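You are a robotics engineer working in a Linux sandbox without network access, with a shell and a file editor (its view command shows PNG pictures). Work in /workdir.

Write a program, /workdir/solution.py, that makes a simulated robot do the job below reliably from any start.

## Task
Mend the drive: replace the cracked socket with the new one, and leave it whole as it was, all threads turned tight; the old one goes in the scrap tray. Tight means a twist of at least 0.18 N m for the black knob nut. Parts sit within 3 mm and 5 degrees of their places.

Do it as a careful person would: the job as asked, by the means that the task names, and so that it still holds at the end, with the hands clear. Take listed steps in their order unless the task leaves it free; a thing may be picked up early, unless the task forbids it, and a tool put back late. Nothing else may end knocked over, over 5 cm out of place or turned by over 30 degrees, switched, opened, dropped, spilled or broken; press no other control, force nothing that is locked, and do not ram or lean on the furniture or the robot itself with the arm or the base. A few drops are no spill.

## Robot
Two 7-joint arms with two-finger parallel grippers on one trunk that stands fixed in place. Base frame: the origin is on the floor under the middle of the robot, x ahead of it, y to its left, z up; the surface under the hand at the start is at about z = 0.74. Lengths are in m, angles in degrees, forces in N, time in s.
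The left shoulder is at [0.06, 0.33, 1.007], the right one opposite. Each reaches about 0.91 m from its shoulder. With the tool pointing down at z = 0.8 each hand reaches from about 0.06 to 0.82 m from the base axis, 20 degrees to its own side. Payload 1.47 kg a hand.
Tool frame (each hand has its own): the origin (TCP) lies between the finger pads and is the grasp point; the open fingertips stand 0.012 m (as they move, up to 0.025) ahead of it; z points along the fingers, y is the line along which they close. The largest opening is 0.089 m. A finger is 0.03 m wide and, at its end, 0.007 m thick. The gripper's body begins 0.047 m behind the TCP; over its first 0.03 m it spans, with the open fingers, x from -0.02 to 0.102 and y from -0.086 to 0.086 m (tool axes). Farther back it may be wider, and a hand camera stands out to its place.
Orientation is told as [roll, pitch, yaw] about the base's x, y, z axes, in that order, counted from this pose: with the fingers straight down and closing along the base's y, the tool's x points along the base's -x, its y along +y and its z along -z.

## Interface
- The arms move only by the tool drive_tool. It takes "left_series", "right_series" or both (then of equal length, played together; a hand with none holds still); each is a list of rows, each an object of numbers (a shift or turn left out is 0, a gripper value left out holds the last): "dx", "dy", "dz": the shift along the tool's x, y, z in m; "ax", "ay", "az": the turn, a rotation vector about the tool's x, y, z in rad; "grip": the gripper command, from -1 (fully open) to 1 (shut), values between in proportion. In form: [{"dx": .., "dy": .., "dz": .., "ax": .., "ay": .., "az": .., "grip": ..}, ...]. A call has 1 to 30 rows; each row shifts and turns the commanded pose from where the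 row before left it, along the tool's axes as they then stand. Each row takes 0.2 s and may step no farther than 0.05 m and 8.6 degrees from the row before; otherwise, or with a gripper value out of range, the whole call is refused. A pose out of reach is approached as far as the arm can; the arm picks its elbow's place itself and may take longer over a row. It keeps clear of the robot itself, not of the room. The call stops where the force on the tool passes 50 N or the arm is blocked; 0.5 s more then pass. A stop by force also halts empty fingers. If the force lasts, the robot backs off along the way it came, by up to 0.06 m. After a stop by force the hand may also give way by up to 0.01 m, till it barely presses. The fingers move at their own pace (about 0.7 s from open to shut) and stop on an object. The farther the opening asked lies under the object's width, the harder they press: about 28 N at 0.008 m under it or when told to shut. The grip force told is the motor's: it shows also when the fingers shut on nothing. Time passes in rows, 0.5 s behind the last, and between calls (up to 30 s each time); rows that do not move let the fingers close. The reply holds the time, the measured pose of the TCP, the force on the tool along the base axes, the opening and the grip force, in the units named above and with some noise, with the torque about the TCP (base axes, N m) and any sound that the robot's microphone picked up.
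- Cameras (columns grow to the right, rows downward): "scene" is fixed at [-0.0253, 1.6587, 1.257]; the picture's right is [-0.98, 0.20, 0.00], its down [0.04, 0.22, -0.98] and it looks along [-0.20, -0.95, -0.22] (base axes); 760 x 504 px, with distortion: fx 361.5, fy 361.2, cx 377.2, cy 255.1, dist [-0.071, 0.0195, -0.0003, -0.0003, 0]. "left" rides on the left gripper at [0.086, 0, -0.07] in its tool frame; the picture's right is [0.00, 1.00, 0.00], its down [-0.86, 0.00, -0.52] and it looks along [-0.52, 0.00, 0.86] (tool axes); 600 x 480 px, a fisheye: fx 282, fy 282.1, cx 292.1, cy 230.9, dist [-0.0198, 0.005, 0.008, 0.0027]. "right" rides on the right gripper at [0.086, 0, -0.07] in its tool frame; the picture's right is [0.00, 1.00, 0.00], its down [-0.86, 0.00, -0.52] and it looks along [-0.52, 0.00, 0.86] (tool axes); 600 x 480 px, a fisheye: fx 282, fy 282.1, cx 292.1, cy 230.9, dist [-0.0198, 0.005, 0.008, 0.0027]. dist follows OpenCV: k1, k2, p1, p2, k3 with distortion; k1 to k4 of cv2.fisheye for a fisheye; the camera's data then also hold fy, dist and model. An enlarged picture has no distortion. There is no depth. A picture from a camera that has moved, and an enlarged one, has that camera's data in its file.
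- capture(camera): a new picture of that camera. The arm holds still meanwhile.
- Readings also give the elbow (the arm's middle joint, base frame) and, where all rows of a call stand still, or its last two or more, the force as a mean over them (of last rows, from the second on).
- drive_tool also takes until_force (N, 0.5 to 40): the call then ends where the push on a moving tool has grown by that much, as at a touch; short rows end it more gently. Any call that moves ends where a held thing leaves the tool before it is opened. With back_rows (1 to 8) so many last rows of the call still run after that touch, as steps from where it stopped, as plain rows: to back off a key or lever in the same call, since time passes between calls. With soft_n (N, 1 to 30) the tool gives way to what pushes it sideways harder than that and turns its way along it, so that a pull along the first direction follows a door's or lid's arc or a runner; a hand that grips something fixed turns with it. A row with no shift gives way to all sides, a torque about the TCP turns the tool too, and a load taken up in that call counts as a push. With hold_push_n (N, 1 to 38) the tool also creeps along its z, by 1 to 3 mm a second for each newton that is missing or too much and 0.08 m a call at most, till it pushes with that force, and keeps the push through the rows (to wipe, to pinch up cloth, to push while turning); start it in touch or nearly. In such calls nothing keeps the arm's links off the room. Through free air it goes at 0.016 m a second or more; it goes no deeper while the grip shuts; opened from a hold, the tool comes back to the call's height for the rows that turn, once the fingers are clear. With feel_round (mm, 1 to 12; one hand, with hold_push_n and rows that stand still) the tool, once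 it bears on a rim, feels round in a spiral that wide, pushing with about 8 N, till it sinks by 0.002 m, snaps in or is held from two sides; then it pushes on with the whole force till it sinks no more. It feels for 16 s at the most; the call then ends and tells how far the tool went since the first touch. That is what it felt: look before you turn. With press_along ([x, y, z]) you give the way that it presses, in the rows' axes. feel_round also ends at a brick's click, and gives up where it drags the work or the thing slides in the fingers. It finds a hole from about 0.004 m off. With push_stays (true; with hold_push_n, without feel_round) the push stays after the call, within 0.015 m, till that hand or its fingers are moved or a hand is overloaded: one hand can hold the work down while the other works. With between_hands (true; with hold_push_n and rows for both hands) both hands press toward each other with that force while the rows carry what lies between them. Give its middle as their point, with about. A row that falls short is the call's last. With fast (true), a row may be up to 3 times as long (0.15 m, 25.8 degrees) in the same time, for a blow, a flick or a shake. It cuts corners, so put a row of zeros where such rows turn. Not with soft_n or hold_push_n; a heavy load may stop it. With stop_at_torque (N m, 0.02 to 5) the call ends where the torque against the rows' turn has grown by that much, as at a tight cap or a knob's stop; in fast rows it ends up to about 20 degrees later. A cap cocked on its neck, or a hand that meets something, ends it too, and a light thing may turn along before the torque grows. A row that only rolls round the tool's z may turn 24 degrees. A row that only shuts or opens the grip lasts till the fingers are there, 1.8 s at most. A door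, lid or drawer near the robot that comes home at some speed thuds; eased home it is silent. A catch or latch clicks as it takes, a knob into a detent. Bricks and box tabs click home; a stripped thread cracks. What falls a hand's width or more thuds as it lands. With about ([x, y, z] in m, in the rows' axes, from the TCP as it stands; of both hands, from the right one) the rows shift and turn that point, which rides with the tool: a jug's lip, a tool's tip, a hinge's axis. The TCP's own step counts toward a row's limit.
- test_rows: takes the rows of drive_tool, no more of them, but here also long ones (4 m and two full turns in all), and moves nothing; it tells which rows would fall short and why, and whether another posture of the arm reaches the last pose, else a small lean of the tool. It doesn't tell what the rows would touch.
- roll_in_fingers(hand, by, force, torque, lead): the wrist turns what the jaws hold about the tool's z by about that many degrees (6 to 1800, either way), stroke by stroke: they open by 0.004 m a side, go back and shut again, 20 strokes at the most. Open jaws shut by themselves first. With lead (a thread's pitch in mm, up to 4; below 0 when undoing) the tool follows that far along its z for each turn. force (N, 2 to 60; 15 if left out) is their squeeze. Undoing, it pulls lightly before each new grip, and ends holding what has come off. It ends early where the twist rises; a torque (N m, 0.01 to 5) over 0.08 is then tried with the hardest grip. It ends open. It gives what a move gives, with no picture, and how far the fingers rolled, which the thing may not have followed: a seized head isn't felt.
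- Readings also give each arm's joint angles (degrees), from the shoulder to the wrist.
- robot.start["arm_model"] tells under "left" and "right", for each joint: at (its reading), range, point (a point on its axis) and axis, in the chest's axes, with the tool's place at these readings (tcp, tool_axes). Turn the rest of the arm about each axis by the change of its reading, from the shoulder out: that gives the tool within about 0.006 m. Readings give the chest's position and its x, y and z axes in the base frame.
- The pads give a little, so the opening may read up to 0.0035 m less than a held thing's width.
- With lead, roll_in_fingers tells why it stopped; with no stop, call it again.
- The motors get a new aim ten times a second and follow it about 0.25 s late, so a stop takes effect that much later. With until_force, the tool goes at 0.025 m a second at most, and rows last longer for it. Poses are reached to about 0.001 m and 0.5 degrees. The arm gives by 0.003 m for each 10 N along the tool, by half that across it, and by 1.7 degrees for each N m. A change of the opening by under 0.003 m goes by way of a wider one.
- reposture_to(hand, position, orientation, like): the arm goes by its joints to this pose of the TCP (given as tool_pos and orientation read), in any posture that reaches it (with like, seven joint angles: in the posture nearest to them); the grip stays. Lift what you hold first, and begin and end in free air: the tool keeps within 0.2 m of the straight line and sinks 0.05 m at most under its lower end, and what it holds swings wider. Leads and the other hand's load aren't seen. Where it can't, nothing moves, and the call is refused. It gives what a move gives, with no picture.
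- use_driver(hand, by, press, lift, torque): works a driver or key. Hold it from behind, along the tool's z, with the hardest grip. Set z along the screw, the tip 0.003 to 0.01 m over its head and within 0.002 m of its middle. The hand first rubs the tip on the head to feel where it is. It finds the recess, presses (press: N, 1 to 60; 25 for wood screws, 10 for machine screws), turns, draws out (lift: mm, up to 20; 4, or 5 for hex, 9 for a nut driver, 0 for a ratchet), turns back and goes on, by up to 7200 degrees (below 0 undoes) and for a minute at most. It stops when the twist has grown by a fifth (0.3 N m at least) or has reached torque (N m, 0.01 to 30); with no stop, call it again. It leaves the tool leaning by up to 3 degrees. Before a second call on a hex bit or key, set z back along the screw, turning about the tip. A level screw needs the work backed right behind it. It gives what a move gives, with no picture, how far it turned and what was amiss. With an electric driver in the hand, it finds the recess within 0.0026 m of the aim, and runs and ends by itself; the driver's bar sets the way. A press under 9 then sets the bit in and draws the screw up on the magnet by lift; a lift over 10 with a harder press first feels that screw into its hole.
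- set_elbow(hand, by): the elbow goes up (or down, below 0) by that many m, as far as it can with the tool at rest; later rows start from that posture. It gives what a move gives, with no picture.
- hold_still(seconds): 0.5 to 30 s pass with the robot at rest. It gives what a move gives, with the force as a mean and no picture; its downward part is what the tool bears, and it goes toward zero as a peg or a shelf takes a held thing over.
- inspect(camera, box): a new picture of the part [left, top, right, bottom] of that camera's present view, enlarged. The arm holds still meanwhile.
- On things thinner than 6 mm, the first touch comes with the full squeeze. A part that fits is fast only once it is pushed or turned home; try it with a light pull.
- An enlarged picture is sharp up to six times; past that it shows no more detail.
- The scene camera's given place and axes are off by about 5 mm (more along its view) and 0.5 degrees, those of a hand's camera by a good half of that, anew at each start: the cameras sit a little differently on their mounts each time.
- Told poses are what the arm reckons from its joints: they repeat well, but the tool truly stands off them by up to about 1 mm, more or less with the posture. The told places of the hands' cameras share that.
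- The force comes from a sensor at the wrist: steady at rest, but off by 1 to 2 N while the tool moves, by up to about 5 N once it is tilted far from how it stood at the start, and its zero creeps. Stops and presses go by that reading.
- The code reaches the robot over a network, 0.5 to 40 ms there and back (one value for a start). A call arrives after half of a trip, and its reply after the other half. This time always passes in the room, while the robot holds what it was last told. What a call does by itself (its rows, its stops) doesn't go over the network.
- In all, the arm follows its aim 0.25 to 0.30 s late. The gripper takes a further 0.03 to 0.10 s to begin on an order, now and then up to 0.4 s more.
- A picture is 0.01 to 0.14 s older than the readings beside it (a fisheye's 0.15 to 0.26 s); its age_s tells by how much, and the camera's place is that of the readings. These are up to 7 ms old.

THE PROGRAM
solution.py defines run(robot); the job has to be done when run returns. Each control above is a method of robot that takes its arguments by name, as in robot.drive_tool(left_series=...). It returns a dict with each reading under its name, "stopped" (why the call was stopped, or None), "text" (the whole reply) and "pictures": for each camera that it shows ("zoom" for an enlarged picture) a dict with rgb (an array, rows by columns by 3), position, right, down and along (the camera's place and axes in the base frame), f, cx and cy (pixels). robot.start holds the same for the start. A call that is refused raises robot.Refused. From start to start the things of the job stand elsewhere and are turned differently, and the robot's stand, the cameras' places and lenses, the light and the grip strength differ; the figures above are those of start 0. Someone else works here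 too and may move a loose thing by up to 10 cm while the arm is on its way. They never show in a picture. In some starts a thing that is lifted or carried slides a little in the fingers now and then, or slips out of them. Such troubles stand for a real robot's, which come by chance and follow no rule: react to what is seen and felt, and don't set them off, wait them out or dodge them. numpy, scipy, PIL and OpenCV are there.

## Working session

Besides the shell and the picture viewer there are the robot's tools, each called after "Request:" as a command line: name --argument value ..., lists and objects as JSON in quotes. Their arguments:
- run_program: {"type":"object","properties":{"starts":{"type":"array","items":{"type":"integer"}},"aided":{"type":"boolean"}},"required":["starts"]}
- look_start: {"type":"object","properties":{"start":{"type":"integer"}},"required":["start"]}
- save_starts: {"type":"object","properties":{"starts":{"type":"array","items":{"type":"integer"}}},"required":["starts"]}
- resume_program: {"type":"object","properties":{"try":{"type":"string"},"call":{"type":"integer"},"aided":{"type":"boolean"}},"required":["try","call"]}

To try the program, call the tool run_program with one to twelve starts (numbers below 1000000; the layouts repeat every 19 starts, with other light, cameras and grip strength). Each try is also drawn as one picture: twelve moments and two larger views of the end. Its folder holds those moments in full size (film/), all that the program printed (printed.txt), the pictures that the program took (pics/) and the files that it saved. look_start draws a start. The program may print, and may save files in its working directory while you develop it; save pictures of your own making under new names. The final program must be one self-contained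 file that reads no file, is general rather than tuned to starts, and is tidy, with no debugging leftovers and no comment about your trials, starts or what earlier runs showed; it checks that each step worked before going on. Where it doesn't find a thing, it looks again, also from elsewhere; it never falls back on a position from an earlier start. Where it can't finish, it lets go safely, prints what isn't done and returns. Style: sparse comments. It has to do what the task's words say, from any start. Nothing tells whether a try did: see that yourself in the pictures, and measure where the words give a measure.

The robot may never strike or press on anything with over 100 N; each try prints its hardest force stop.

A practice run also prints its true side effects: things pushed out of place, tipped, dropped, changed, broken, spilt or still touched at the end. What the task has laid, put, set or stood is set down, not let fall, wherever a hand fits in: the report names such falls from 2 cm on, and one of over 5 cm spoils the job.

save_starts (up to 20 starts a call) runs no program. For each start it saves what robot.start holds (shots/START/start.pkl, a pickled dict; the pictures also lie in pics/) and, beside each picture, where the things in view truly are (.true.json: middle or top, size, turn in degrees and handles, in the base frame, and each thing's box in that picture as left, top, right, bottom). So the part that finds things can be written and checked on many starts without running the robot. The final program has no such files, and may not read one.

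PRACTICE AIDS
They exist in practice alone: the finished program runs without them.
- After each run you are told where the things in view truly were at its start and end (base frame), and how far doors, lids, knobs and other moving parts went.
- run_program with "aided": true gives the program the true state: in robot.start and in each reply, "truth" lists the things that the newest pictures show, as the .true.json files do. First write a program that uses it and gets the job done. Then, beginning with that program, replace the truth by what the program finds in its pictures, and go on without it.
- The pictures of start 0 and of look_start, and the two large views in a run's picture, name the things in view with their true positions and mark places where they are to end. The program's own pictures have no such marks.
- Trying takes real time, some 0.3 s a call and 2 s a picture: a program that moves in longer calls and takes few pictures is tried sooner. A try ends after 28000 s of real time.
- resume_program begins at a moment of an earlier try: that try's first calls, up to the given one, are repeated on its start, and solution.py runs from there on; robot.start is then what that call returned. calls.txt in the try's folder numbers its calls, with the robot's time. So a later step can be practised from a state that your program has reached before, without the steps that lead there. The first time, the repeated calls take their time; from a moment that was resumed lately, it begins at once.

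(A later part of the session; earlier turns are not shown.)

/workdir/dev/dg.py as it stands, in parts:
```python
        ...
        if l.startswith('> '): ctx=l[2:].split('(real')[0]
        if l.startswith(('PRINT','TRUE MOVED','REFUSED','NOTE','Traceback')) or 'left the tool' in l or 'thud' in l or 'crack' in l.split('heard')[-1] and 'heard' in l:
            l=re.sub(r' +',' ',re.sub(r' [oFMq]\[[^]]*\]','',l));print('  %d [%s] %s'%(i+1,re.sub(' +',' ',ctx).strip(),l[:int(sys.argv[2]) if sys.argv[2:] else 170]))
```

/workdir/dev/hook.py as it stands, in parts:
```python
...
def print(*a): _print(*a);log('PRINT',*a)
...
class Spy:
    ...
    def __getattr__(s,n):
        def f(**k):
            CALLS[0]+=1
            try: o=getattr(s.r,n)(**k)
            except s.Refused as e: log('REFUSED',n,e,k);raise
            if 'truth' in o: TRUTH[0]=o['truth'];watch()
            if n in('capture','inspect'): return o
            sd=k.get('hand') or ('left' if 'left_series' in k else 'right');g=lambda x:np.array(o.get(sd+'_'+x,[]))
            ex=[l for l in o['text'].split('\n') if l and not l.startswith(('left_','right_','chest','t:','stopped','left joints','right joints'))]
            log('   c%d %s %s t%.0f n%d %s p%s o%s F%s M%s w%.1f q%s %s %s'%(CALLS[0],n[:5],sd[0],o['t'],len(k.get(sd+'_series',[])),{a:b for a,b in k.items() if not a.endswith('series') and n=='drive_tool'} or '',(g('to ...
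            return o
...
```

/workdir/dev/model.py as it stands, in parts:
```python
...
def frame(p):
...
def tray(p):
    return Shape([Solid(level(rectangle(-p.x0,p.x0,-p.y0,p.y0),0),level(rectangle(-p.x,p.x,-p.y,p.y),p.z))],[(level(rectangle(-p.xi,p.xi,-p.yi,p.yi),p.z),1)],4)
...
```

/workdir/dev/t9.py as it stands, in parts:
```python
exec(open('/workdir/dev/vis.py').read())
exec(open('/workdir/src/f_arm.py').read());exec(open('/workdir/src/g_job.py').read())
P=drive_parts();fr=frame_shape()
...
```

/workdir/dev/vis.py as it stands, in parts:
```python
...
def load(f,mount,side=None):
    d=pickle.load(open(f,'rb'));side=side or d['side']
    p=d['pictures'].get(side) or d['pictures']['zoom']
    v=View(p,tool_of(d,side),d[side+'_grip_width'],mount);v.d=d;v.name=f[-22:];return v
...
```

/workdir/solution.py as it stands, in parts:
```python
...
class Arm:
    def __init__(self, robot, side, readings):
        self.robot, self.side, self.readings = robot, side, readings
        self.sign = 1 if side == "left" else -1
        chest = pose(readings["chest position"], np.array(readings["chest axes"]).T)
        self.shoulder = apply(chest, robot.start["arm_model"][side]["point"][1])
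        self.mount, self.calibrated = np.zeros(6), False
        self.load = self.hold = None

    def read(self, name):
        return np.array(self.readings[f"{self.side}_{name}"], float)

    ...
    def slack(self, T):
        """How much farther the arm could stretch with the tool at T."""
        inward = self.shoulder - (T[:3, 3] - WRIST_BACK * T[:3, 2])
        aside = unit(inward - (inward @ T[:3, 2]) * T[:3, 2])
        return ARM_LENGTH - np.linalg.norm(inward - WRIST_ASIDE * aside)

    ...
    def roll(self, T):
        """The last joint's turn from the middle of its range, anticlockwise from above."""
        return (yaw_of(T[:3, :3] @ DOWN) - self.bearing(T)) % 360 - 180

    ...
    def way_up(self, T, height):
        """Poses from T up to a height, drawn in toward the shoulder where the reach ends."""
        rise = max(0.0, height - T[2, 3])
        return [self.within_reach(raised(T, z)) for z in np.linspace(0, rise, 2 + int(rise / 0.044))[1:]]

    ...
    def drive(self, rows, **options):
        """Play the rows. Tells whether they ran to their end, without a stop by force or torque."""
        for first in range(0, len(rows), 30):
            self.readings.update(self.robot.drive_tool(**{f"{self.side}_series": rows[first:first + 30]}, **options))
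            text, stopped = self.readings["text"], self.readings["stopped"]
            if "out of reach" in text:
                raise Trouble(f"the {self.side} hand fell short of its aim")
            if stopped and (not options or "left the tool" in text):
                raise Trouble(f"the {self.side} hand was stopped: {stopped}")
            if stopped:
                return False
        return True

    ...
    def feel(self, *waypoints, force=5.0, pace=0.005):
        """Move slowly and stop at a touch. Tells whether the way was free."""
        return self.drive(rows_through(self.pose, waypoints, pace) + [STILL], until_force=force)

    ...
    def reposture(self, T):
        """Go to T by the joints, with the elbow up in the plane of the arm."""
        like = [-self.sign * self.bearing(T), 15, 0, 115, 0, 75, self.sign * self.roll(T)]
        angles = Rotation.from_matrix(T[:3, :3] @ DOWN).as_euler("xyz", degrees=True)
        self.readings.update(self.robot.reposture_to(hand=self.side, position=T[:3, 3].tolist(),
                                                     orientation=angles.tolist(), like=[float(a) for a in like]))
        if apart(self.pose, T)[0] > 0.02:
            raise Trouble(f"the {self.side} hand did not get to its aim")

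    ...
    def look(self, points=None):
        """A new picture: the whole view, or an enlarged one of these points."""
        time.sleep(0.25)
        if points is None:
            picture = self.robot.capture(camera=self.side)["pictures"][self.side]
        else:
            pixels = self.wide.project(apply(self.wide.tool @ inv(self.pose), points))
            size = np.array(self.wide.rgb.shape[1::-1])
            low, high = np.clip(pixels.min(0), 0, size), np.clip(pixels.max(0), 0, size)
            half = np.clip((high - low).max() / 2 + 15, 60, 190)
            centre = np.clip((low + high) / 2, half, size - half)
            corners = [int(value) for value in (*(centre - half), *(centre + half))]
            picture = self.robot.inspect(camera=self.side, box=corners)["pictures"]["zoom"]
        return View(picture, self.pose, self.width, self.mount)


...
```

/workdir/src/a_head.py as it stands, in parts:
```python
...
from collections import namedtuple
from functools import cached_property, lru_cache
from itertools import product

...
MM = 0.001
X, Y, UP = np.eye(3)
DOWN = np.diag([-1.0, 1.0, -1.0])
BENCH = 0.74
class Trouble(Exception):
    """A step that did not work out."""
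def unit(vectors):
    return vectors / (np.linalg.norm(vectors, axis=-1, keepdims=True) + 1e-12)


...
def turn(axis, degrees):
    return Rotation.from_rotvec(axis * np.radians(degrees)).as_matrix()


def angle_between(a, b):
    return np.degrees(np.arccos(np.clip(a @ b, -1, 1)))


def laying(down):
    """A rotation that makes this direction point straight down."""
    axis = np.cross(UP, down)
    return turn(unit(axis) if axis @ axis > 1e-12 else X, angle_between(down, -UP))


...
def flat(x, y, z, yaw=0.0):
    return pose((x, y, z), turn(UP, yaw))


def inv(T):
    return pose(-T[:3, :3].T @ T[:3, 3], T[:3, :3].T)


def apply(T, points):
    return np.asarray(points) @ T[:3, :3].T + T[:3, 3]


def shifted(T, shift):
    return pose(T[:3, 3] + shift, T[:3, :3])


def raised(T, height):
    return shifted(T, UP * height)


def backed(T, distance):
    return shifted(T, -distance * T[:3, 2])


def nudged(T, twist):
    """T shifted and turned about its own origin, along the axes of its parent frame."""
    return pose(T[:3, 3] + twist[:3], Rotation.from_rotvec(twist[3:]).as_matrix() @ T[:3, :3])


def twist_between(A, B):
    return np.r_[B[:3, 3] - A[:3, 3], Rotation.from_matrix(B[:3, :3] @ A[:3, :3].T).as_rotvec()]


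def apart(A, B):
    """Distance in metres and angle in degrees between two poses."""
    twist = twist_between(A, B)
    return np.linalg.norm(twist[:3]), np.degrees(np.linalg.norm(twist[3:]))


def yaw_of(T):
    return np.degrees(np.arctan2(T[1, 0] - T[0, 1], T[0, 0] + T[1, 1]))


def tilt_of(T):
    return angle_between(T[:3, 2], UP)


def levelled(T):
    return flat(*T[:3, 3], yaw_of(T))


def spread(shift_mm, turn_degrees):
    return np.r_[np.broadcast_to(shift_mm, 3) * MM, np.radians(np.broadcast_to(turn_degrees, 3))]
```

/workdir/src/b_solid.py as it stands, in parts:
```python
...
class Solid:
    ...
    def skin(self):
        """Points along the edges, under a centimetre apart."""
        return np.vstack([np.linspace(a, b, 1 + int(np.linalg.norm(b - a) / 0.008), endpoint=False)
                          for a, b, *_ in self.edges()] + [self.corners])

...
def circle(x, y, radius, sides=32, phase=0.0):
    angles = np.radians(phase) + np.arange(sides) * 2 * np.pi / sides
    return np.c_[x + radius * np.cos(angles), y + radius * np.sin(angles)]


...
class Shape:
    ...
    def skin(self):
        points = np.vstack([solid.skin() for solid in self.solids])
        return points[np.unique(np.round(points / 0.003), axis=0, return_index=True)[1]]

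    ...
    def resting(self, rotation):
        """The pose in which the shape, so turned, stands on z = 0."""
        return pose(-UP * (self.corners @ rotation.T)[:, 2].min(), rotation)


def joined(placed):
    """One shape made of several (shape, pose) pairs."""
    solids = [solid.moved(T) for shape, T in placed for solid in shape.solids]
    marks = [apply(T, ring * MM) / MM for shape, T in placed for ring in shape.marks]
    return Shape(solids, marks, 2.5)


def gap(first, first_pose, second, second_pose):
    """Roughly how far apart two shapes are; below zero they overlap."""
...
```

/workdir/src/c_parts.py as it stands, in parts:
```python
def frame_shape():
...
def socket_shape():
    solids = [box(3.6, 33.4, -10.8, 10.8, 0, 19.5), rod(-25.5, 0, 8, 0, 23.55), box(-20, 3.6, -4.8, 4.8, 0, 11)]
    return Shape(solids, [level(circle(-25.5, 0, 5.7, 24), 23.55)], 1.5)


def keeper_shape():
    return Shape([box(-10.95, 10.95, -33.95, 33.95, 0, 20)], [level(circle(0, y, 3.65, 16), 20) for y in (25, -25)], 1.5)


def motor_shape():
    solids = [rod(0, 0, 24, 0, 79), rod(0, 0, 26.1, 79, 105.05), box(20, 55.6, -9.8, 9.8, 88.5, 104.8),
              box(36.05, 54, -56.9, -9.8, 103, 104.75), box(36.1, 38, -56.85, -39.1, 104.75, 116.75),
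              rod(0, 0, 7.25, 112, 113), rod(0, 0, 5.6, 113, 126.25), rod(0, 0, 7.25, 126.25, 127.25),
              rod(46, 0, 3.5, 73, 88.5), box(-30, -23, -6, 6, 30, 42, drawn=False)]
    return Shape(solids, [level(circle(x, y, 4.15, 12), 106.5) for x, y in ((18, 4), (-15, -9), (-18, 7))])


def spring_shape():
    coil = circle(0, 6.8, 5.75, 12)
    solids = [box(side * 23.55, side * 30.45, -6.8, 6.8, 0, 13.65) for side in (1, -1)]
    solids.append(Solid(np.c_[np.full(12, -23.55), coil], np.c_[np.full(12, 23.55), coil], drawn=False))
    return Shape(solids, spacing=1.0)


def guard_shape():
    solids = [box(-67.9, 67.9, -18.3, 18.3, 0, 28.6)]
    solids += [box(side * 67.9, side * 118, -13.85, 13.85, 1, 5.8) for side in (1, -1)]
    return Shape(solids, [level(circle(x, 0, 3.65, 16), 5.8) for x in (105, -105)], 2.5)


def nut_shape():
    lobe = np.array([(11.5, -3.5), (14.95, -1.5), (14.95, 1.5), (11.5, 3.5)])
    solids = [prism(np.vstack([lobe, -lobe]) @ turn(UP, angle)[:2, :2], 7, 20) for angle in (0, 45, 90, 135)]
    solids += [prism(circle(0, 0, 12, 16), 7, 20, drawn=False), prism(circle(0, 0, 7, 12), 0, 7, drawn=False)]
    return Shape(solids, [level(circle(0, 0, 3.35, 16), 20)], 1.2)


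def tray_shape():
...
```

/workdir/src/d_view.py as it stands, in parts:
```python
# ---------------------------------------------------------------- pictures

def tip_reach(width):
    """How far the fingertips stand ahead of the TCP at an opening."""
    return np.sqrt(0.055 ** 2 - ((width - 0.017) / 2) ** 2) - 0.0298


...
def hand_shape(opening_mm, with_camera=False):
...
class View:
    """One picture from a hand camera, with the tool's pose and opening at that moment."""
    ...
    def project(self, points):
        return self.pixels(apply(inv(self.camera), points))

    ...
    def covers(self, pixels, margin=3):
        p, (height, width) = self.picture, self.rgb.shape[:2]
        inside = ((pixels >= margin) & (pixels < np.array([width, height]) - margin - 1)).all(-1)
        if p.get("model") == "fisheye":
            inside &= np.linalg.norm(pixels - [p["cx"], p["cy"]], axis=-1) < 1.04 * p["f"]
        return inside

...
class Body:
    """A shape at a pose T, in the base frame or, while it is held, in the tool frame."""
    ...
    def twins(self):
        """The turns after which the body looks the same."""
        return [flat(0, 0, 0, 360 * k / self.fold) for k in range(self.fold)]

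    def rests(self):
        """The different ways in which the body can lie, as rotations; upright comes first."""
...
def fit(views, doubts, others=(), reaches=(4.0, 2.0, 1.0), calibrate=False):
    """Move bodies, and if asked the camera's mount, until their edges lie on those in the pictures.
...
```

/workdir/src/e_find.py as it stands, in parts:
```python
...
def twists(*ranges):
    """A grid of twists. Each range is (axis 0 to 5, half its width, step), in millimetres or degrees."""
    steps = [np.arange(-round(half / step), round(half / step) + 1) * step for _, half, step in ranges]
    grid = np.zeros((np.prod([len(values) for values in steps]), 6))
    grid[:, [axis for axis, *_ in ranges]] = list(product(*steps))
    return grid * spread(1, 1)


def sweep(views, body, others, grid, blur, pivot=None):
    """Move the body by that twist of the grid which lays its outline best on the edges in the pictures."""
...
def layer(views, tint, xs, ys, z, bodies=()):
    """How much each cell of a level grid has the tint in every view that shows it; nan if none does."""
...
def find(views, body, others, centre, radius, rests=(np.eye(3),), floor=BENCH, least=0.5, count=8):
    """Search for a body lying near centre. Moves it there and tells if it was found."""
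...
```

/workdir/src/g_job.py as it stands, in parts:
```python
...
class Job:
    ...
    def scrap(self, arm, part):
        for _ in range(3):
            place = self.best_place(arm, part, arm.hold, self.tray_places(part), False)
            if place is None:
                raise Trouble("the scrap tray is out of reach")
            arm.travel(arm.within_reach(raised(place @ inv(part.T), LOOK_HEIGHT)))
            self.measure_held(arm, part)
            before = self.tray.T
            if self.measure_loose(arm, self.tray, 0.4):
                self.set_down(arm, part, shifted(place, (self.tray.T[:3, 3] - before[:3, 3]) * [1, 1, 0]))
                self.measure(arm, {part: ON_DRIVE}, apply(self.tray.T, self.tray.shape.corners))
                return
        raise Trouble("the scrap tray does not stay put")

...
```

```bash
cd /workdir && cat > src/f_arm.py <<'E'
# ---------------------------------------------------------------- arms

ARM_LENGTH, WRIST_BACK, WRIST_ASIDE = 0.649, 0.247, 0.076
FULL_OPENING = 0.089
TRAVEL_HEIGHT = BENCH + 0.24
STILL = {}


def row(twist):
    """The row that moves the tool by a twist, told in its own frame."""
    return {key: float(value) for key, value in zip(("dx", "dy", "dz", "ax", "ay", "az"), np.round(twist, 7)) if value}


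def grip_row(opening):
    return {"grip": float(np.clip(1 - 2 * opening / FULL_OPENING, -1, 1))}


def rows_through(start, waypoints, pace):
    rows = []
    for end in waypoints:
        distance, angle = apart(start, end)
        count = max(1, int(np.ceil(max(distance / pace, angle / min(8.4, 600 * pace)))))
        poses = [nudged(start, twist_between(start, end) * k / count) for k in range(count + 1)]
        rows += [row(twist_between(np.eye(4), inv(a) @ b)) for a, b in zip(poses, poses[1:])]
        start = end
    return rows


def lean_of(tool):
    return angle_between(tool[:3, 2], -UP)


class Arm:
    def __init__(self, robot, side, readings):
        self.robot, self.side, self.readings = robot, side, readings
        self.sign = 1 if side == "left" else -1
        chest = pose(readings["chest position"], np.array(readings["chest axes"]).T)
        self.shoulder = apply(chest, robot.start["arm_model"][side]["point"][1])
        self.mount, self.calibrated = np.zeros(6), False
        self.load = self.hold = None
        self.wide = View(robot.start["pictures"][side], self.pose, self.width, self.mount)

    def read(self, name):
        return np.array(self.readings[f"{self.side}_{name}"], float)

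    @property
    def pose(self):
        return pose(self.read("tool_pos"), Rotation.from_euler("xyz", self.read("orientation"), degrees=True).as_matrix() @ DOWN)

    @property
    def width(self):
        return float(self.read("grip_width"))

    def take(self, part, hold):
        self.load, self.hold = part, hold
        part.held, part.T = True, inv(self.pose) @ part.T

    def leave(self, lost=False):
        part, self.load = self.load, None
        part.held, part.lost, part.T = False, lost, self.pose @ part.T

    # Reach

    def slack(self, T):
        """How much farther the arm could stretch with the tool at T."""
        inward = self.shoulder - (T[:3, 3] - WRIST_BACK * T[:3, 2])
        aside = unit(inward - (inward @ T[:3, 2]) * T[:3, 2])
        return ARM_LENGTH - np.linalg.norm(inward - WRIST_ASIDE * aside)

    def bearing(self, T):
        x, y, _ = T[:3, 3] - WRIST_BACK * T[:3, 2] - self.shoulder
        return np.degrees(np.arctan2(y, x))

    def roll(self, T):
        """The last joint's turn from the middle of its range, anticlockwise from above."""
        return (yaw_of(T[:3, :3] @ DOWN) - self.bearing(T)) % 360 - 180

    def strain(self, T):
        """How awkward a pose is; infinite if it is out of reach. A hand that leans far has to point outward."""
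        slack, roll = self.slack(T), abs(self.roll(T))
        sideways = angle_between(unit(T[:3, 2] * [1, 1, 0]), turn(UP, self.bearing(T)) @ X)
        if not 0.012 <= slack <= 0.42 or roll > 160 or lean_of(T) > (70 if sideways < 35 else 40):
            return np.inf
        return roll / 2 + 1500 * max(0, 0.03 - slack)

    def within_reach(self, T):
        inward = unit((self.shoulder - T[:3, 3]) * [1, 1, 0])
        for _ in range(200):
            if self.slack(T) >= 0.01:
                break
            T = shifted(T, 0.002 * inward)
        return T

    def way_up(self, T, height):
        """Poses from T up to a height, drawn in toward the shoulder where the reach ends."""
        rise = max(0.0, height - T[2, 3])
        return [self.within_reach(raised(T, z)) for z in np.linspace(0, rise, 2 + int(rise / 0.044))[1:]]

    def upright(self, position, roll):
        T = pose(position, DOWN)
        return pose(position, turn(UP, roll + 180 + self.bearing(T)) @ DOWN)

    def crossing(self, target):
        """Poses on the straight way to the target, turning the way round that the last joint allows."""
        start = self.pose
        swing = self.roll(target) + self.bearing(target) - self.roll(start) - self.bearing(start)
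        tipping = Rotation.from_matrix(turn(UP, -swing) @ target[:3, :3] @ start[:3, :3].T).as_rotvec()
        shift = target[:3, 3] - start[:3, 3]
        count = 2 + int(max(np.linalg.norm(shift) / 0.03, (abs(swing) + np.degrees(np.linalg.norm(tipping))) / 8))
        return [pose(start[:3, 3] + s * shift, turn(UP, s * swing) @ Rotation.from_rotvec(s * tipping).as_matrix() @ start[:3, :3])
                for s in np.linspace(0, 1, count)]

    # Moving

    def drive(self, rows, **options):
        """Play the rows. Tells whether they ran to their end, without a stop by force or torque."""
        for first in range(0, len(rows), 30):
            self.readings.update(self.robot.drive_tool(**{f"{self.side}_series": rows[first:first + 30]}, **options))
            text, stopped = self.readings["text"], self.readings["stopped"]
            if self.load and ("left the tool" in text or self.width < 0.004):
                self.leave(lost=True)
                raise Trouble("it slipped out of the fingers")
            if "out of reach" in text:
                raise Trouble(f"the {self.side} hand fell short of its aim")
            if stopped and (not options or "left the tool" in text):
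                raise Trouble(f"the {self.side} hand was {stopped}")
            if stopped:
                return False
        return True

    def move(self, *waypoints, pace=0.045):
        self.drive(rows_through(self.pose, waypoints, pace) + [STILL])

    def feel(self, *waypoints, force=5.0, pace=0.005):
        """Move slowly and stop at a touch. Tells whether the way was free."""
        return self.drive(rows_through(self.pose, waypoints, pace) + [STILL], until_force=force)

    def settle(self, T):
        distance, angle = apart(self.pose, T)
        if distance > 0.9 * MM or angle > 0.8:
            self.move(T, pace=0.005)

    def grip(self, opening):
        self.drive([grip_row(opening)])

    def travel(self, target):
        """Take the empty hand to the target, over the top of everything on the bench."""
        distance, angle = apart(self.pose, target)
        if distance < 0.03 and angle < 25 and abs(self.roll(self.pose) - self.roll(target)) < 30:
            return self.move(target, pace=0.02)
        if self.pose[2, 3] < TRAVEL_HEIGHT - 0.01:
            self.move(*self.way_up(self.pose, TRAVEL_HEIGHT))
        down = [target] + self.way_up(target, TRAVEL_HEIGHT)
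        self.reposture(down[-1])
        self.move(*down[::-1])

    def reposture(self, T):
        """Go to T by the joints, with the elbow up in the plane of the arm."""
        like = [-self.sign * self.bearing(T), 15, 0, 115, 0, 75, self.sign * self.roll(T)]
        angles = Rotation.from_matrix(T[:3, :3] @ DOWN).as_euler("xyz", degrees=True)
        self.readings.update(self.robot.reposture_to(hand=self.side, position=T[:3, 3].tolist(),
                                                     orientation=angles.tolist(), like=[float(a) for a in like]))
        if apart(self.pose, T)[0] > 0.02:
            raise Trouble(f"the {self.side} hand did not get to its aim")

    def rest(self):
        place = self.upright(self.shoulder + [0.22, self.sign * 0.16, 0.09], 0)
        if apart(self.pose, place)[0] > 0.03:
            self.travel(place)

    def look(self, points=None):
        """A new picture: the whole view, or an enlarged one of these points."""
        time.sleep(0.25)
        if points is None:
            picture = self.robot.capture(camera=self.side)["pictures"][self.side]
        else:
            pixels = self.wide.project(apply(self.wide.tool @ inv(self.pose), points))
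            size = np.array(self.wide.rgb.shape[1::-1])
            low, high = np.clip(pixels.min(0), 0, size), np.clip(pixels.max(0), 0, size)
            half = np.clip((high - low).max() / 2 + 15, 60, 190)
            centre = np.clip((low + high) / 2, half, size - half)
            corners = [int(value) for value in (*(centre - half), *(centre + half))]
            picture = self.robot.inspect(camera=self.side, box=corners)["pictures"]["zoom"]
        return View(picture, self.pose, self.width, self.mount)


E
rm src/g_job.py
cat > src/g_parts.py <<'E'
# ---------------------------------------------------------------- parts and the bench

# A place to grip a part, in millimetres in its frame; the fingers close along the axis.
Grip = namedtuple("Grip", "point axis width opening cost", defaults=[0])
# The tool's pose in the part's frame.
Hold = namedtuple("Hold", "tool width opening cost")
LEANS = (0, 6, -6, 11, -11, 18, -18, 30, -30)


class Part(Body):
    """A part of the drive. Its seat is given in the frame's axes; the last `guided` millimetres lead into it."""

    def __init__(self, name, shape, seat, guided, grips, tint="dull", fold=1, threaded=False):
        super().__init__(shape, np.eye(4), tint, fold)
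        self.name, self.seat, self.guided, self.threaded = name, pose(np.array(seat) * MM), guided * MM, threaded
        self.grips, self.fixed, self.offset = grips, True, np.eye(4)

    def holds(self):
        """The ways to take the part from above, as it lies."""
        lowest = self.corners()[:, 2].min()
        for grip, side, lean in product(self.grips, (1, -1), LEANS):
            y = side * self.T[:3, :3] @ grip.axis
            if abs(y[2]) < 0.6:
                z = unit(y * y[2] - UP)
                R = np.c_[np.cross(y, z), y, z] @ turn(Y, lean)
                tip = apply(self.T, np.array(grip.point) * MM) + z * 4.5 * MM
                tip[2] = max(tip[2], lowest + 0.002 + 0.0155 * abs(R[2, 0]))
                tool = backed(pose(tip, R), tip_reach(grip.width * MM))
                yield Hold(inv(self.T) @ tool, grip.width * MM, grip.opening * MM, grip.cost + 8 * lean_of(tool))

    def attitude(self, tool, opening):
        """How to put the part down with the tool so placed on it, as (cost, pose over the ground).

        It goes upright if the hand can lean far enough; else it is tipped to fall upright, or on a side.
        """
        approach, hand = tool[:3, 2], apply(tool, hand_shape(round(opening / MM), True).corners)
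        sides = [side * grip.axis for grip in self.grips if grip.axis[2] == 0 and grip.width < 40 for side in (1, -1)]
        options = []
        for (rank, goal), most in product([(0, -UP)] + [(1, side) for side in sides], (64, 52, 30, 0)):
            lean = min(most, angle_between(approach, goal))
            down = turn(unit(np.cross(approach, goal)), lean) @ approach
            T, left = self.shape.resting(laying(down)), angle_between(down, goal)
            fall = max(0.0, 0.0015 - apply(T, hand)[:, 2].min())
            if fall < 0.019:
                options.append((300 * rank + 500 * (left > 33) + 5 * min(left, 40) + 1e4 * fall + lean / 10, raised(T, fall)))
        return min(options, key=lambda option: option[0], default=(2000, self.shape.resting(laying(approach))))


def drive_parts():
    """The parts in the order in which they come off, and last the new socket."""
    nut = [Grip((0, 0, 14), turn(UP, angle) @ X, 29, 38) for angle in (22.5, 67.5, 112.5, 157.5)]
    nut.append(Grip((0, 0, 10), UP, 20, 34, 60))
    guard = [Grip((x, 0, 14.5), axis, width, width + 17, 2 * abs(x)) for x in (0, 45, -45) for axis, width in ((Y, 36.6), (UP, 28.6))]
    spring = [Grip((0, 0, 6.8), Y, 11.5, 28), Grip((0, 0, 6.8), UP, 11.5, 28), Grip((0, 0, 6.8), X, 61, 73, 100)]
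    motor = [Grip((0, 0, 91.5), Y, 52.5, 70)] + [Grip((0, 0, 60), turn(UP, angle) @ X, 48, 66, 60) for angle in range(0, 180, 20)]
    keeper = [Grip((0, 0, 10.5), X, 22, 40), Grip((0, 0, 10), UP, 20, 38), Grip((0, 0, 10), Y, 68, 80, 100)]
    socket = [Grip((0, 0, 12), X, 67, 77), Grip((18.5, 0, 10.5), Y, 21.6, 42, 60), Grip((18.5, 0, 9.8), UP, 19.5, 40, 60)]
    return [Part("first knob nut", nut_shape(), (-105, 0, 123.7), 6.5, nut, "dark", 8, threaded=True),
            Part("second knob nut", nut_shape(), (105, 0, 123.7), 6.5, nut, "dark", 8, threaded=True),
            Part("guard", guard_shape(), (0, 0, 117.9), 12, guard, fold=2),
            Part("spring pack", spring_shape(), (27.5, -48.05, 117.6), 12, spring, fold=2),
            Part("motor", motor_shape(), (-42.2, 0, 12.4), 15, motor),
            Part("keeper", keeper_shape(), (47.85, 0, 96.8), 16, keeper, "blue", 2),
            Part("cracked socket", socket_shape(), (29.3, 0, 76.4), 6, socket),
            Part("new socket", socket_shape(), (29.3, 0, 76.4), 6, socket, "orange")]


class BenchMap:
    """Where the bench is bare, and how tall the unknown things on it may be."""
    CELL = 0.005
    XS, YS = np.arange(0.1, 1.05, CELL), np.arange(-0.8, 0.9, CELL)

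    def __init__(self, views, known):
        layers = np.array([layer([view], "other", self.XS, self.YS, BENCH, known) for view in views])
        covered = np.nansum(layers, axis=0) / np.where(np.isnan(layers).all(0), np.nan, np.isfinite(layers).sum(0))
        _, patches, sizes, _ = cv2.connectedComponentsWithStats((covered < 0.4).astype(np.uint8))
        areas = sizes[1:, cv2.CC_STAT_AREA]
        self.bare = np.isin(patches, 1 + np.flatnonzero(areas > 0.2 * areas.max()))
        on_bench = np.cumsum(self.bare, axis=0) > 0
        self.unknown, self.edge = ~self.bare & ~np.isnan(covered) & on_bench, self.inside(on_bench)
        self.heights = np.clip(2.5 * (self.inside(self.unknown) - 0.012), 0, 0.27)

    def inside(self, mask):
        return cv2.distanceTransform(mask.astype(np.uint8), cv2.DIST_L2, 5) * self.CELL

    def cells(self, points):
        index = np.round((points[..., :2] - [self.XS[0], self.YS[0]]) / self.CELL).astype(int)
        return np.clip(index[..., 0], 0, len(self.XS) - 1), np.clip(index[..., 1], 0, len(self.YS) - 1)

    def under(self, points):
        outline = cv2.convexHull(np.c_[self.cells(points)[::-1]])
        return cv2.fillConvexPoly(np.zeros(self.bare.shape, np.uint8), outline, 1) > 0

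    def headroom(self, points):
        return (points[:, 2] - BENCH - self.heights[self.cells(points)]).min()

    def room(self, margins):
        """For each cell, the distance to the nearest thing, with an extra margin round each of these bodies."""
        return np.min([self.inside(self.bare)] + [self.inside(~self.under(body.corners())) - margin for body, margin in margins], 0)

    def skyline(self, bodies):
        """For each cell, the height at which a thing passes safely over it."""
        tops = np.where(self.unknown, 0.05, 0.012)
        for corners in (apply(body.T, solid.corners) for body in bodies for solid in body.shape.solids):
            tops = np.maximum(tops, self.under(corners) * (corners[:, 2].max() - BENCH))
        return BENCH + np.maximum(self.heights, 0.018 + cv2.dilate(tops, cv2.getStructuringElement(cv2.MORPH_ELLIPSE, (9, 9))))


E
cat > src/h_scene.py <<'E'
# ---------------------------------------------------------------- what is where

ON_BENCH = spread((4, 4, 1), (0.3, 0.3, 5))
ON_DRIVE = spread(2, (1, 1, 3))
ANYHOW = spread(3, 5)
IN_HAND = spread((2, 0.7, 2), (0.7, 2, 1.5))


class Scene:
    """The things on the bench, and the looking that keeps track of them."""

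    def __init__(self, robot):
        self.robot, readings = robot, dict(robot.start)
        self.arms = [Arm(robot, side, readings) for side in ("left", "right")]
        self.main = self.arms[0]
        self.parts = drive_parts()
        *self.covers, self.old, self.new = self.parts
        self.frame = frame_shape()
        self.drive = Body(self.frame, flat(0.6, 0, BENCH))
        self.tray = Body(tray_shape(), flat(0.55, 0, BENCH), "red", 2)
        self.new.T, self.new.lost, self.tray.lost = self.tray.T, True, True
        self.set_fixed(self.new, False)

    def set_fixed(self, part, fixed):
        """Count a part into the drive's shape, or let it be a body of its own."""
        if fixed:
            part.offset = inv(self.drive.T @ part.seat) @ part.T
        elif not part.lost:
            part.T = self.drive.T @ part.seat @ part.offset
        part.fixed = fixed
        self.drive.shape = joined([(self.frame, np.eye(4))] + [(p.shape, p.seat @ p.offset) for p in self.parts if p.fixed])

    def bodies(self, but=None):
        return [body for body in [self.drive, self.tray] + [part for part in self.parts if not part.fixed]
                if body is not but and not body.lost]

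    def seated(self, part):
        """Whether a part is on its seat or on the way into it."""
        off = inv(self.drive.T @ part.seat) @ part.T
        return np.hypot(*off[:2, 3]) < 0.005 and -0.004 < off[2, 3] < part.guided + 0.003 and tilt_of(off) < 8

    def over(self, body, part, margin=0.0):
        """Whether the part's middle is within the body's outline as seen from above."""
        middle, corners = apply(inv(body.T) @ part.T, part.shape.middle)[:2], body.shape.corners[:, :2]
        return (corners.min(0) - margin < middle).all() and (middle < corners.max(0) + margin).all()

    def on_bench(self, part):
        return part.corners()[:, 2].min() < BENCH + 0.004 and not any(self.over(body, part) for body in (self.drive, self.tray))

    def survey(self):
        views = [arm.wide for arm in self.arms]
        self.hunt(self.drive, 0.4, views, least=0.3)
        self.main = min(self.arms, key=lambda arm: np.linalg.norm(arm.shoulder - self.drive.T[:3, 3]))
        views += self.call_up(self.main)
        for body in (self.tray, self.new):
            self.hunt(body, 0.5, views, least=0.25)
        self.bench = BenchMap(views, self.bodies())

    def call_up(self, arm):
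        """Clear the way for an arm. The first time, find out how its camera sits, by views all round the drive."""
        for other in self.arms:
            if other is not arm:
                other.rest()
        if arm.calibrated:
            return []
        views = []
        for roll, lean in ((-140, 0), (-50, -18), (40, 8), (135, -15)):
            R = arm.upright(self.drive.T[:3, 3], roll)[:3, :3] @ turn(Y, lean)
            aim = self.drive.T[:3, 3] + R @ (0.05, 0, -0.17)
            arm.travel(arm.within_reach(pose((*aim[:2], TRAVEL_HEIGHT + 0.02), R)))
            views.append(arm.look())
        for _ in range(2):
            self.drive.T = flat(*self.drive.T[:2, 3], BENCH, yaw_of(self.drive.T))
            fit(views, {self.drive: spread((8, 8, 0.1), (0.05, 0.05, 3))}, self.bodies(), (8, 5, 3, 2, 1), calibrate=True)
            if self.drive.match > 0.5:
                arm.calibrated = True
                return views
            arm.mount[:] = 0
            self.hunt(self.drive, 0.15, views[-1:], least=0.3)
        raise Trouble("the drive does not look as it should")

    def nearest_arm(self, point):
        return min(self.arms, key=lambda arm: np.linalg.norm(arm.shoulder - point) - 0.12 * arm.calibrated)

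    def view_from(self, arm, point, height, roll, points=None):
        """A picture from beside and above a point."""
        if arm.width < 0.07:
            arm.grip(0.075)
        tool = arm.upright((*point[:2], height), roll)
        arm.travel(arm.within_reach(shifted(tool, 0.02 * tool[:3, 0])))
        return arm.look(points)

    def hunt(self, body, radius, views=(), least=0.4):
        """Find a body that stands upright on the bench, in the given views or else in new ones from all round."""
        centre, others = body.T[:3, 3], self.bodies(body)
        body.lost = True
        for (dx, dy), roll in (((0, 0), 100), ((0, -0.5), -100), ((0, 0.5), 100), ((0.4, -0.3), 0), ((-0.4, 0), -140), ((0, 0), 0)):
            if views and find(views, body, others, centre, radius, least=least):
                body.lost = False
                return
            spot = centre + radius * np.array([dx, dy, 0])
            arm = self.nearest_arm(spot)
            for other in self.arms:
                if other is not arm:
                    other.rest()
            views = [self.view_from(arm, spot, TRAVEL_HEIGHT + 0.04, roll)]
        raise Trouble("something is nowhere to be seen")

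    def locate(self, part):
        """Find a part that has slipped or been moved, however it lies."""
        before, others = part.T, self.bodies(part)
        arm = self.nearest_arm(before[:3, 3])
        self.call_up(arm)
        for radius, rolls in ((0.2, (-120, 0, 120)), (0.45, (-140, -50, 50, 140))):
            views = [self.view_from(arm, before[:3, 3], TRAVEL_HEIGHT + radius / 5, roll) for roll in rolls]
            if self.search(views, part, others, before[:3, 3], radius, 0.3):
                middle = apply(part.T, part.shape.middle)
                height = self.bench.skyline(others)[self.bench.under(middle + circle(0, 0, 0.09) @ np.eye(2, 3))].max()
                height = np.clip(max(height, part.corners()[:, 2].max() + 0.06) + 0.03, 0, TRAVEL_HEIGHT)
                views = [self.view_from(arm, middle, height, roll, part.corners(1.5)) for roll in (110, 0, -110)]
                if self.search(views, part, others, middle, 0.03, 0.5):
                    part.T = min((part.T @ twin for twin in part.twins()), key=lambda T: apart(before, T)[1])
                    part.lost = False
                    return
            part.T = before
        raise Trouble(f"the {part.name} is nowhere to be seen")

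    def search(self, views, part, others, centre, radius, least):
        return find(views, part, others, centre, radius, part.rests(), BENCH, least, 16)

    def measure(self, arm, doubts, points, reaches=(5, 3, 1.5, 1)):
        view = arm.look(points)
        fit([view], doubts, self.bodies(), reaches)
        return view

    def confirm(self, body, before, least, within):
        if body.match < least or apart(before, body.T)[0] > within:
            body.T, body.lost = before, True
            raise Trouble(f"the {getattr(body, 'name', 'drive or the tray')} is not where it was")

    def measure_part(self, arm, part, within=0.008):
        """Look closely at a part that is not in the hand, and at the drive too if it sits there."""
        before = part.T
        if self.seated(part):
            drive = self.drive.T
            view = arm.look(part.corners(1.4))
            if part.threaded:
                sweep([view], part, self.bodies(part), twists((0, 2, 1), (1, 2, 1), (5, 22, 3)), 0.5)
            fit([view], {self.drive: ON_BENCH, part: ON_DRIVE}, self.bodies(), (4, 2.5, 1.5, 1))
            self.confirm(self.drive, drive, 0.45, 0.02)
        else:
            self.measure(arm, {part: ON_BENCH if tilt_of(part.T) < 3 else ANYHOW}, part.corners())
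        self.confirm(part, before, 0.4, within)
        if self.seated(part):
            part.T = levelled(part.T)
        elif tilt_of(part.T) < 3 and self.on_bench(part):
            part.T = flat(*part.T[:2, 3], BENCH, yaw_of(part.T))

    def measure_held(self, arm, beyond=(), doubts=None):
        """Find how the load sits in the fingers, in one picture with whatever else is to be measured."""
        part = arm.load
        before, others = part.T, self.bodies(part)
        view = self.measure(arm, {part: IN_HAND, **(doubts or {})}, np.vstack([apply(arm.pose, part.corners()), *beyond]), (3, 2, 1.2, 1))
        if part.match < 0.6 or apart(before, part.T)[0] > 0.002:
            results = [(part.match, part.T)]
            for roll in (0, -10, 10):
                part.T = flat(0, 0, 0, roll) @ before
                sweep([view], part, others, twists((0, 12, 1.5), (2, 12, 1.5), (4, 24, 3)), 0.8, UP * 0.018)
                fit([view], {part: 2 * IN_HAND}, others, (3, 2, 1.2, 1))
                results.append((part.match, part.T))
            part.match, part.T = max(results, key=lambda result: result[0])
        if part.match < 0.4:
            part.T = before
        return part.match >= 0.4


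E
cat > src/i_job.py <<'E'
# ---------------------------------------------------------------- the job

LOOK_DISTANCE = 0.07
PITCH, TIGHT = 1 * MM, 0.3


class Strokes:
    """Turns a nut on its stud, stroke by stroke; angles count anticlockwise from above."""

    def __init__(self, arm, nut, opening):
        """The fingers are round the nut, whose pose is given in the base frame."""
        self.arm, self.start, self.opening, self.turned = arm, arm.pose, opening, 0.0
        self.nut = inv(self.start) @ nut
        straight = lean_of(self.start) < 2
        self.axis = -UP if straight else self.nut[:3, 2]
        self.stroke, self.step = (180, 22.5) if straight else (90, 8.2)
        self.about = apply(self.nut, 0.014 * UP)

    def winding(self, degrees, step=90):
        count = int(np.ceil(abs(degrees) / min(step, self.step)))
        return [row(np.r_[0, 0, 0, self.axis * np.radians(degrees / count)])] * count

    def rising(self, height):
        return [row(np.r_[self.axis * height, 0, 0, 0])]

    def play(self, rows, **options):
        return self.arm.drive(rows, about=self.about.tolist(), **options)

    def wind(self, way):
        """One stroke, giving way to the stud. Tells whether it ran freely."""
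        if way > 0:
            return self.play([grip_row(0)] + self.winding(self.stroke) + [STILL] * 2, soft_n=1)
        return self.play([grip_row(0)] + self.winding(-self.stroke, 12) + [STILL] * 2, soft_n=1, stop_at_torque=0.1)

    def holds_on(self):
        """Pull lightly. Tells whether the thread holds the nut; if not, it stays lifted."""
        unloaded = self.arm.read("wrist_force")[2]
        self.play(self.rising(0.004) + [STILL] * 3)
        if unloaded - self.arm.read("mean force")[2] < 2.5:
            return False
        self.play(self.rising(-0.004))
        return True

    def swung(self, way):
        angle = way * yaw_of(self.arm.pose @ inv(self.start))
        return way * ((angle + 60) % 360 - 60)

    def regrip(self, way):
        """Open and go back to the start of the stroke, at the height that the nut has reached."""
        self.arm.grip(self.opening)
        angle = self.swung(way)
        self.turned += angle
        back = raised(self.start, PITCH * self.turned / 360)
        end = back @ pose(self.about) @ pose(rotation=turn(self.axis, angle)) @ pose(-self.about)
        fix = twist_between(pose(self.about), inv(self.arm.pose) @ end @ pose(self.about))
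        self.play([row(fix)] + self.winding(-angle) + [STILL])

    def twist(self):
        return self.arm.read("moment")[2] - np.cross(self.arm.pose[:3, :3] @ self.about, self.arm.read("wrist_force"))[2]

    def tighten(self):
        """Turn on in small steps. Tells whether the twist has reached the tight value."""
        idle = self.twist()
        self.arm.grip(0)
        for _ in range(20):
            self.play(self.winding(-3))
            if self.twist() - idle > TIGHT:
                return True
        return False


class Job(Scene):
    def steps(self):
        yield "find the drive, the new socket and the scrap tray", self.survey
        for part in self.covers:
            yield f"take off the {part.name}", partial(self.carry, part, None, None)
        yield "put the cracked socket in the scrap tray", partial(self.carry, self.old, self.tray_places, self.scrap)
        for part in [self.new] + self.covers[::-1]:
            yield f"fit the {part.name}", partial(self.carry, part, self.seat_places, self.install)

    # Planning

    def clear(self, tool, opening, part, on_drive):
        hand = hand_shape(round(opening / MM), True)
        margins = {self.drive: -0.001 if on_drive else 0.0015, self.tray: 0.006}
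        return self.bench.headroom(apply(tool, hand.skin)) > 0.0005 and all(
            gap(body.shape, body.T, hand, tool) > margins.get(body, 0.003) for body in self.bodies(part))

    def stations(self, part, T, tool, way):
        """The tool's poses for working on the part at T; on a stud they span a stroke that way round."""
        stroke = 0 if not part.threaded else 180 if lean_of(T @ tool) < 2 else 90
        return [T @ flat(0, 0, 0, angle) @ tool for angle in {0, way * stroke / 2, way * stroke}]

    def best_place(self, arm, part, hold, places):
        """Of the places where the part is to go, the easiest for this hold, or None."""
        to_seat = places == self.seat_places
        options = [(T, self.stations(part, T, hold.tool, -to_seat)) for T in places(part) if lean_of(T @ hold.tool) < 33]
        strains = [max(map(arm.strain, tools)) for _, tools in options]
        for k in np.argsort(strains, kind="stable")[:12]:
            if strains[k] < np.inf and all(self.clear(tool, hold.opening, part, to_seat) for tool in options[k][1]):
                return options[k][0]
        return None

    def plan(self, part, places=None, way=1):
        """An arm and a hold that take the part to one of the places or, without any, to the bench."""
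        seated, options = self.seated(part), []
        for hold in part.holds():
            tools = self.stations(part, part.T, hold.tool, way * seated)
            cost = hold.cost + (0 if places or seated else 3 * part.attitude(hold.tool, hold.opening)[0])
            options += [(cost + max(map(arm.strain, tools)) + 100 * (arm is not self.main), arm, hold, tools) for arm in self.arms]
        for cost, arm, hold, tools in sorted(options, key=lambda option: option[0]):
            if cost < np.inf and (not places or self.best_place(arm, part, hold, places) is not None) and (
                    gap(part.shape, np.eye(4), hand_shape(round(hold.opening / MM), True), hold.tool) > 0
                    and all(self.clear(tool, hold.opening, part, seated) for tool in tools + [backed(tools[0], 0.03)])):
                return arm, hold
        return None

    def seat_places(self, part):
        seat = levelled(self.drive.T @ part.seat)
        return [seat @ flat(0, 0, 0, yaw) for yaw in (range(0, 360, 15) if part.threaded else [0])]

    def tray_places(self, part):
        down = -(self.holder(part).pose @ part.T if part.held else part.T)[2, :3]
        rest = part.shape.resting(min(part.rests(), key=lambda R: angle_between(-R[2], down)))
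        rest = shifted(rest, -apply(rest, part.shape.middle) * [1, 1, 0])
        return [flat(*self.tray.T[:2, 3], BENCH + 0.004, yaw_of(self.tray.T) + yaw) @ rest for yaw in range(0, 360, 15)]

    def holder(self, part):
        return next(arm for arm in self.arms if arm.load is part)

    def parking_place(self, arm, places):
        """A bare place on the bench for the load: near by, and such that it can go on from there to the places."""
        part, tool, bench = arm.load, inv(arm.load.T), self.bench
        rest = part.attitude(tool, arm.hold.opening)[1]
        tall, tipped = np.ptp(apply(rest, part.shape.corners)[:, 2]) > 0.06, lean_of(rest @ tool) > 35
        room = bench.room([(body, (0.11 if tall else 0.03) if body in (self.new, self.tray) else 0.0) for body in self.bodies(part)])
        spots = np.stack(np.meshgrid(bench.XS[::3], bench.YS[::3]), -1).reshape(-1, 2)
        taker = self.nearest_arm(self.tray.T[:3, 3]) if places == self.tray_places else self.main
        for user in (arm, taker):
            spots = spots[np.abs(np.linalg.norm(spots - user.shoulder[:2], axis=1) - 0.47) < 0.2]
        here, options = arm.pose @ part.T, []
        for swing in range(-165, 181, 15 if tipped else 30):
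            T = flat(0, 0, BENCH, yaw_of(here @ inv(rest)) + swing - 15) @ rest
            free = room[bench.cells(spots[:, None] + apply(T, part.shape.skin[::5])[:, :2])].min(1)
            costs = (np.linalg.norm(spots - here[:2, 3], axis=1) + abs(swing - 15) / 1500 - 8 * np.minimum(free, 0.08 if tipped else 0.055)
                     - 2 * np.minimum(bench.edge[bench.cells(spots)], 0.12))
            usable = ((costs[k], shifted(T, (*spots[k], 0))) for k in np.argsort(costs) if free[k] > 0.015)
            options += islice(((cost, T) for cost, T in usable if arm.strain(T @ tool) < 68), 0, 40, 4)
        feasible = (T for _, T in sorted(options, key=lambda option: option[0]) if self.clear(T @ tool, arm.hold.opening, part, False))
        first = None
        for T in islice(feasible, 25):
            trial = copy(part)
            trial.held, trial.T = False, T
            if not places or tilt_of(T) > 3 or self.plan(trial, places):
                return T
            first = T if first is None else first
        if first is None:
            raise Trouble(f"there is no room on the bench for the {part.name}")
        return first

    # Handling

    def carry(self, part, places, deliver):
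        """Deliver a part to one of the places, or without any to the bench, whatever befalls it on the way."""
        if part.fixed:
            self.set_fixed(part, False)
        upset = False
        for _ in range(14):
            try:
                if upset:
                    self.recover(places)
                upset = False
                for body in (self.drive, self.tray):
                    if body.lost:
                        self.hunt(body, 0.2, least=0.3)
                if part.lost:
                    self.locate(part)
                if not places and self.on_bench(part):
                    return
                arm, hold = (places and self.plan(part, places)) or self.plan(part) or (None, None)
                if arm is None:
                    part.lost = True
                    raise Trouble("no hand can get at it")
                self.pick(arm, part, hold)
                place = self.best_place(arm, part, hold._replace(tool=inv(part.T)), places) if places else None
                if place is not None:
                    return deliver(arm, part, place)
                self.park(arm, places)
            except (Trouble, self.robot.Refused) as trouble:
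                print(f"{part.name}: {trouble}")
                upset = True
        raise Trouble(f"the {part.name} could not be moved")

    def recover(self, places=None):
        """After a mishap: put down what is still held, and draw the hands back."""
        for arm in self.arms:
            if arm.load:
                arm.feel(arm.within_reach(raised(arm.pose, 0.015)), force=15)
                self.park(arm, places)
            elif arm.pose[2, 3] < TRAVEL_HEIGHT - 0.02:
                if arm.read("grip_force") > 3:
                    arm.grip(arm.width + 0.009)
                arm.move(arm.within_reach(backed(arm.pose, 0.03)), pace=0.015)
                arm.move(*arm.way_up(arm.pose, TRAVEL_HEIGHT))

    def reach_for(self, arm, part, hold):
        """Bring the open fingers round a part, looking on the way and again on arrival."""
        self.call_up(arm)
        arm.travel(arm.within_reach(backed(part.T @ hold.tool, LOOK_DISTANCE)))
        arm.grip(hold.opening)
        self.measure_part(arm, part)
        before, target = part.T, part.T @ hold.tool
        if not arm.feel(arm.within_reach(backed(target, 0.035)), target):
            part.lost = True
            raise Trouble("the fingers met something on the way to it")
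        self.measure(arm, {part: ON_DRIVE}, part.corners(), (3, 1.5, 1))
        self.confirm(part, before, 0.4, 0.004)
        part.T = shifted(before, (part.T[:3, 3] - before[:3, 3]) * [1, 1, 0])
        arm.settle(part.T @ hold.tool)

    def pick(self, arm, part, hold):
        self.reach_for(arm, part, hold)
        seated = self.seated(part)
        arm.grip(0)
        if abs(arm.width - hold.width) > 0.006:
            part.lost = True
            raise Trouble("the fingers missed it")
        if seated and part.threaded:
            self.unscrew(arm, part, hold)
        arm.take(part, hold)
        start = arm.pose
        if not arm.feel(arm.within_reach(raised(start, 0.01 + (part.guided if seated else 0.005))), force=15):
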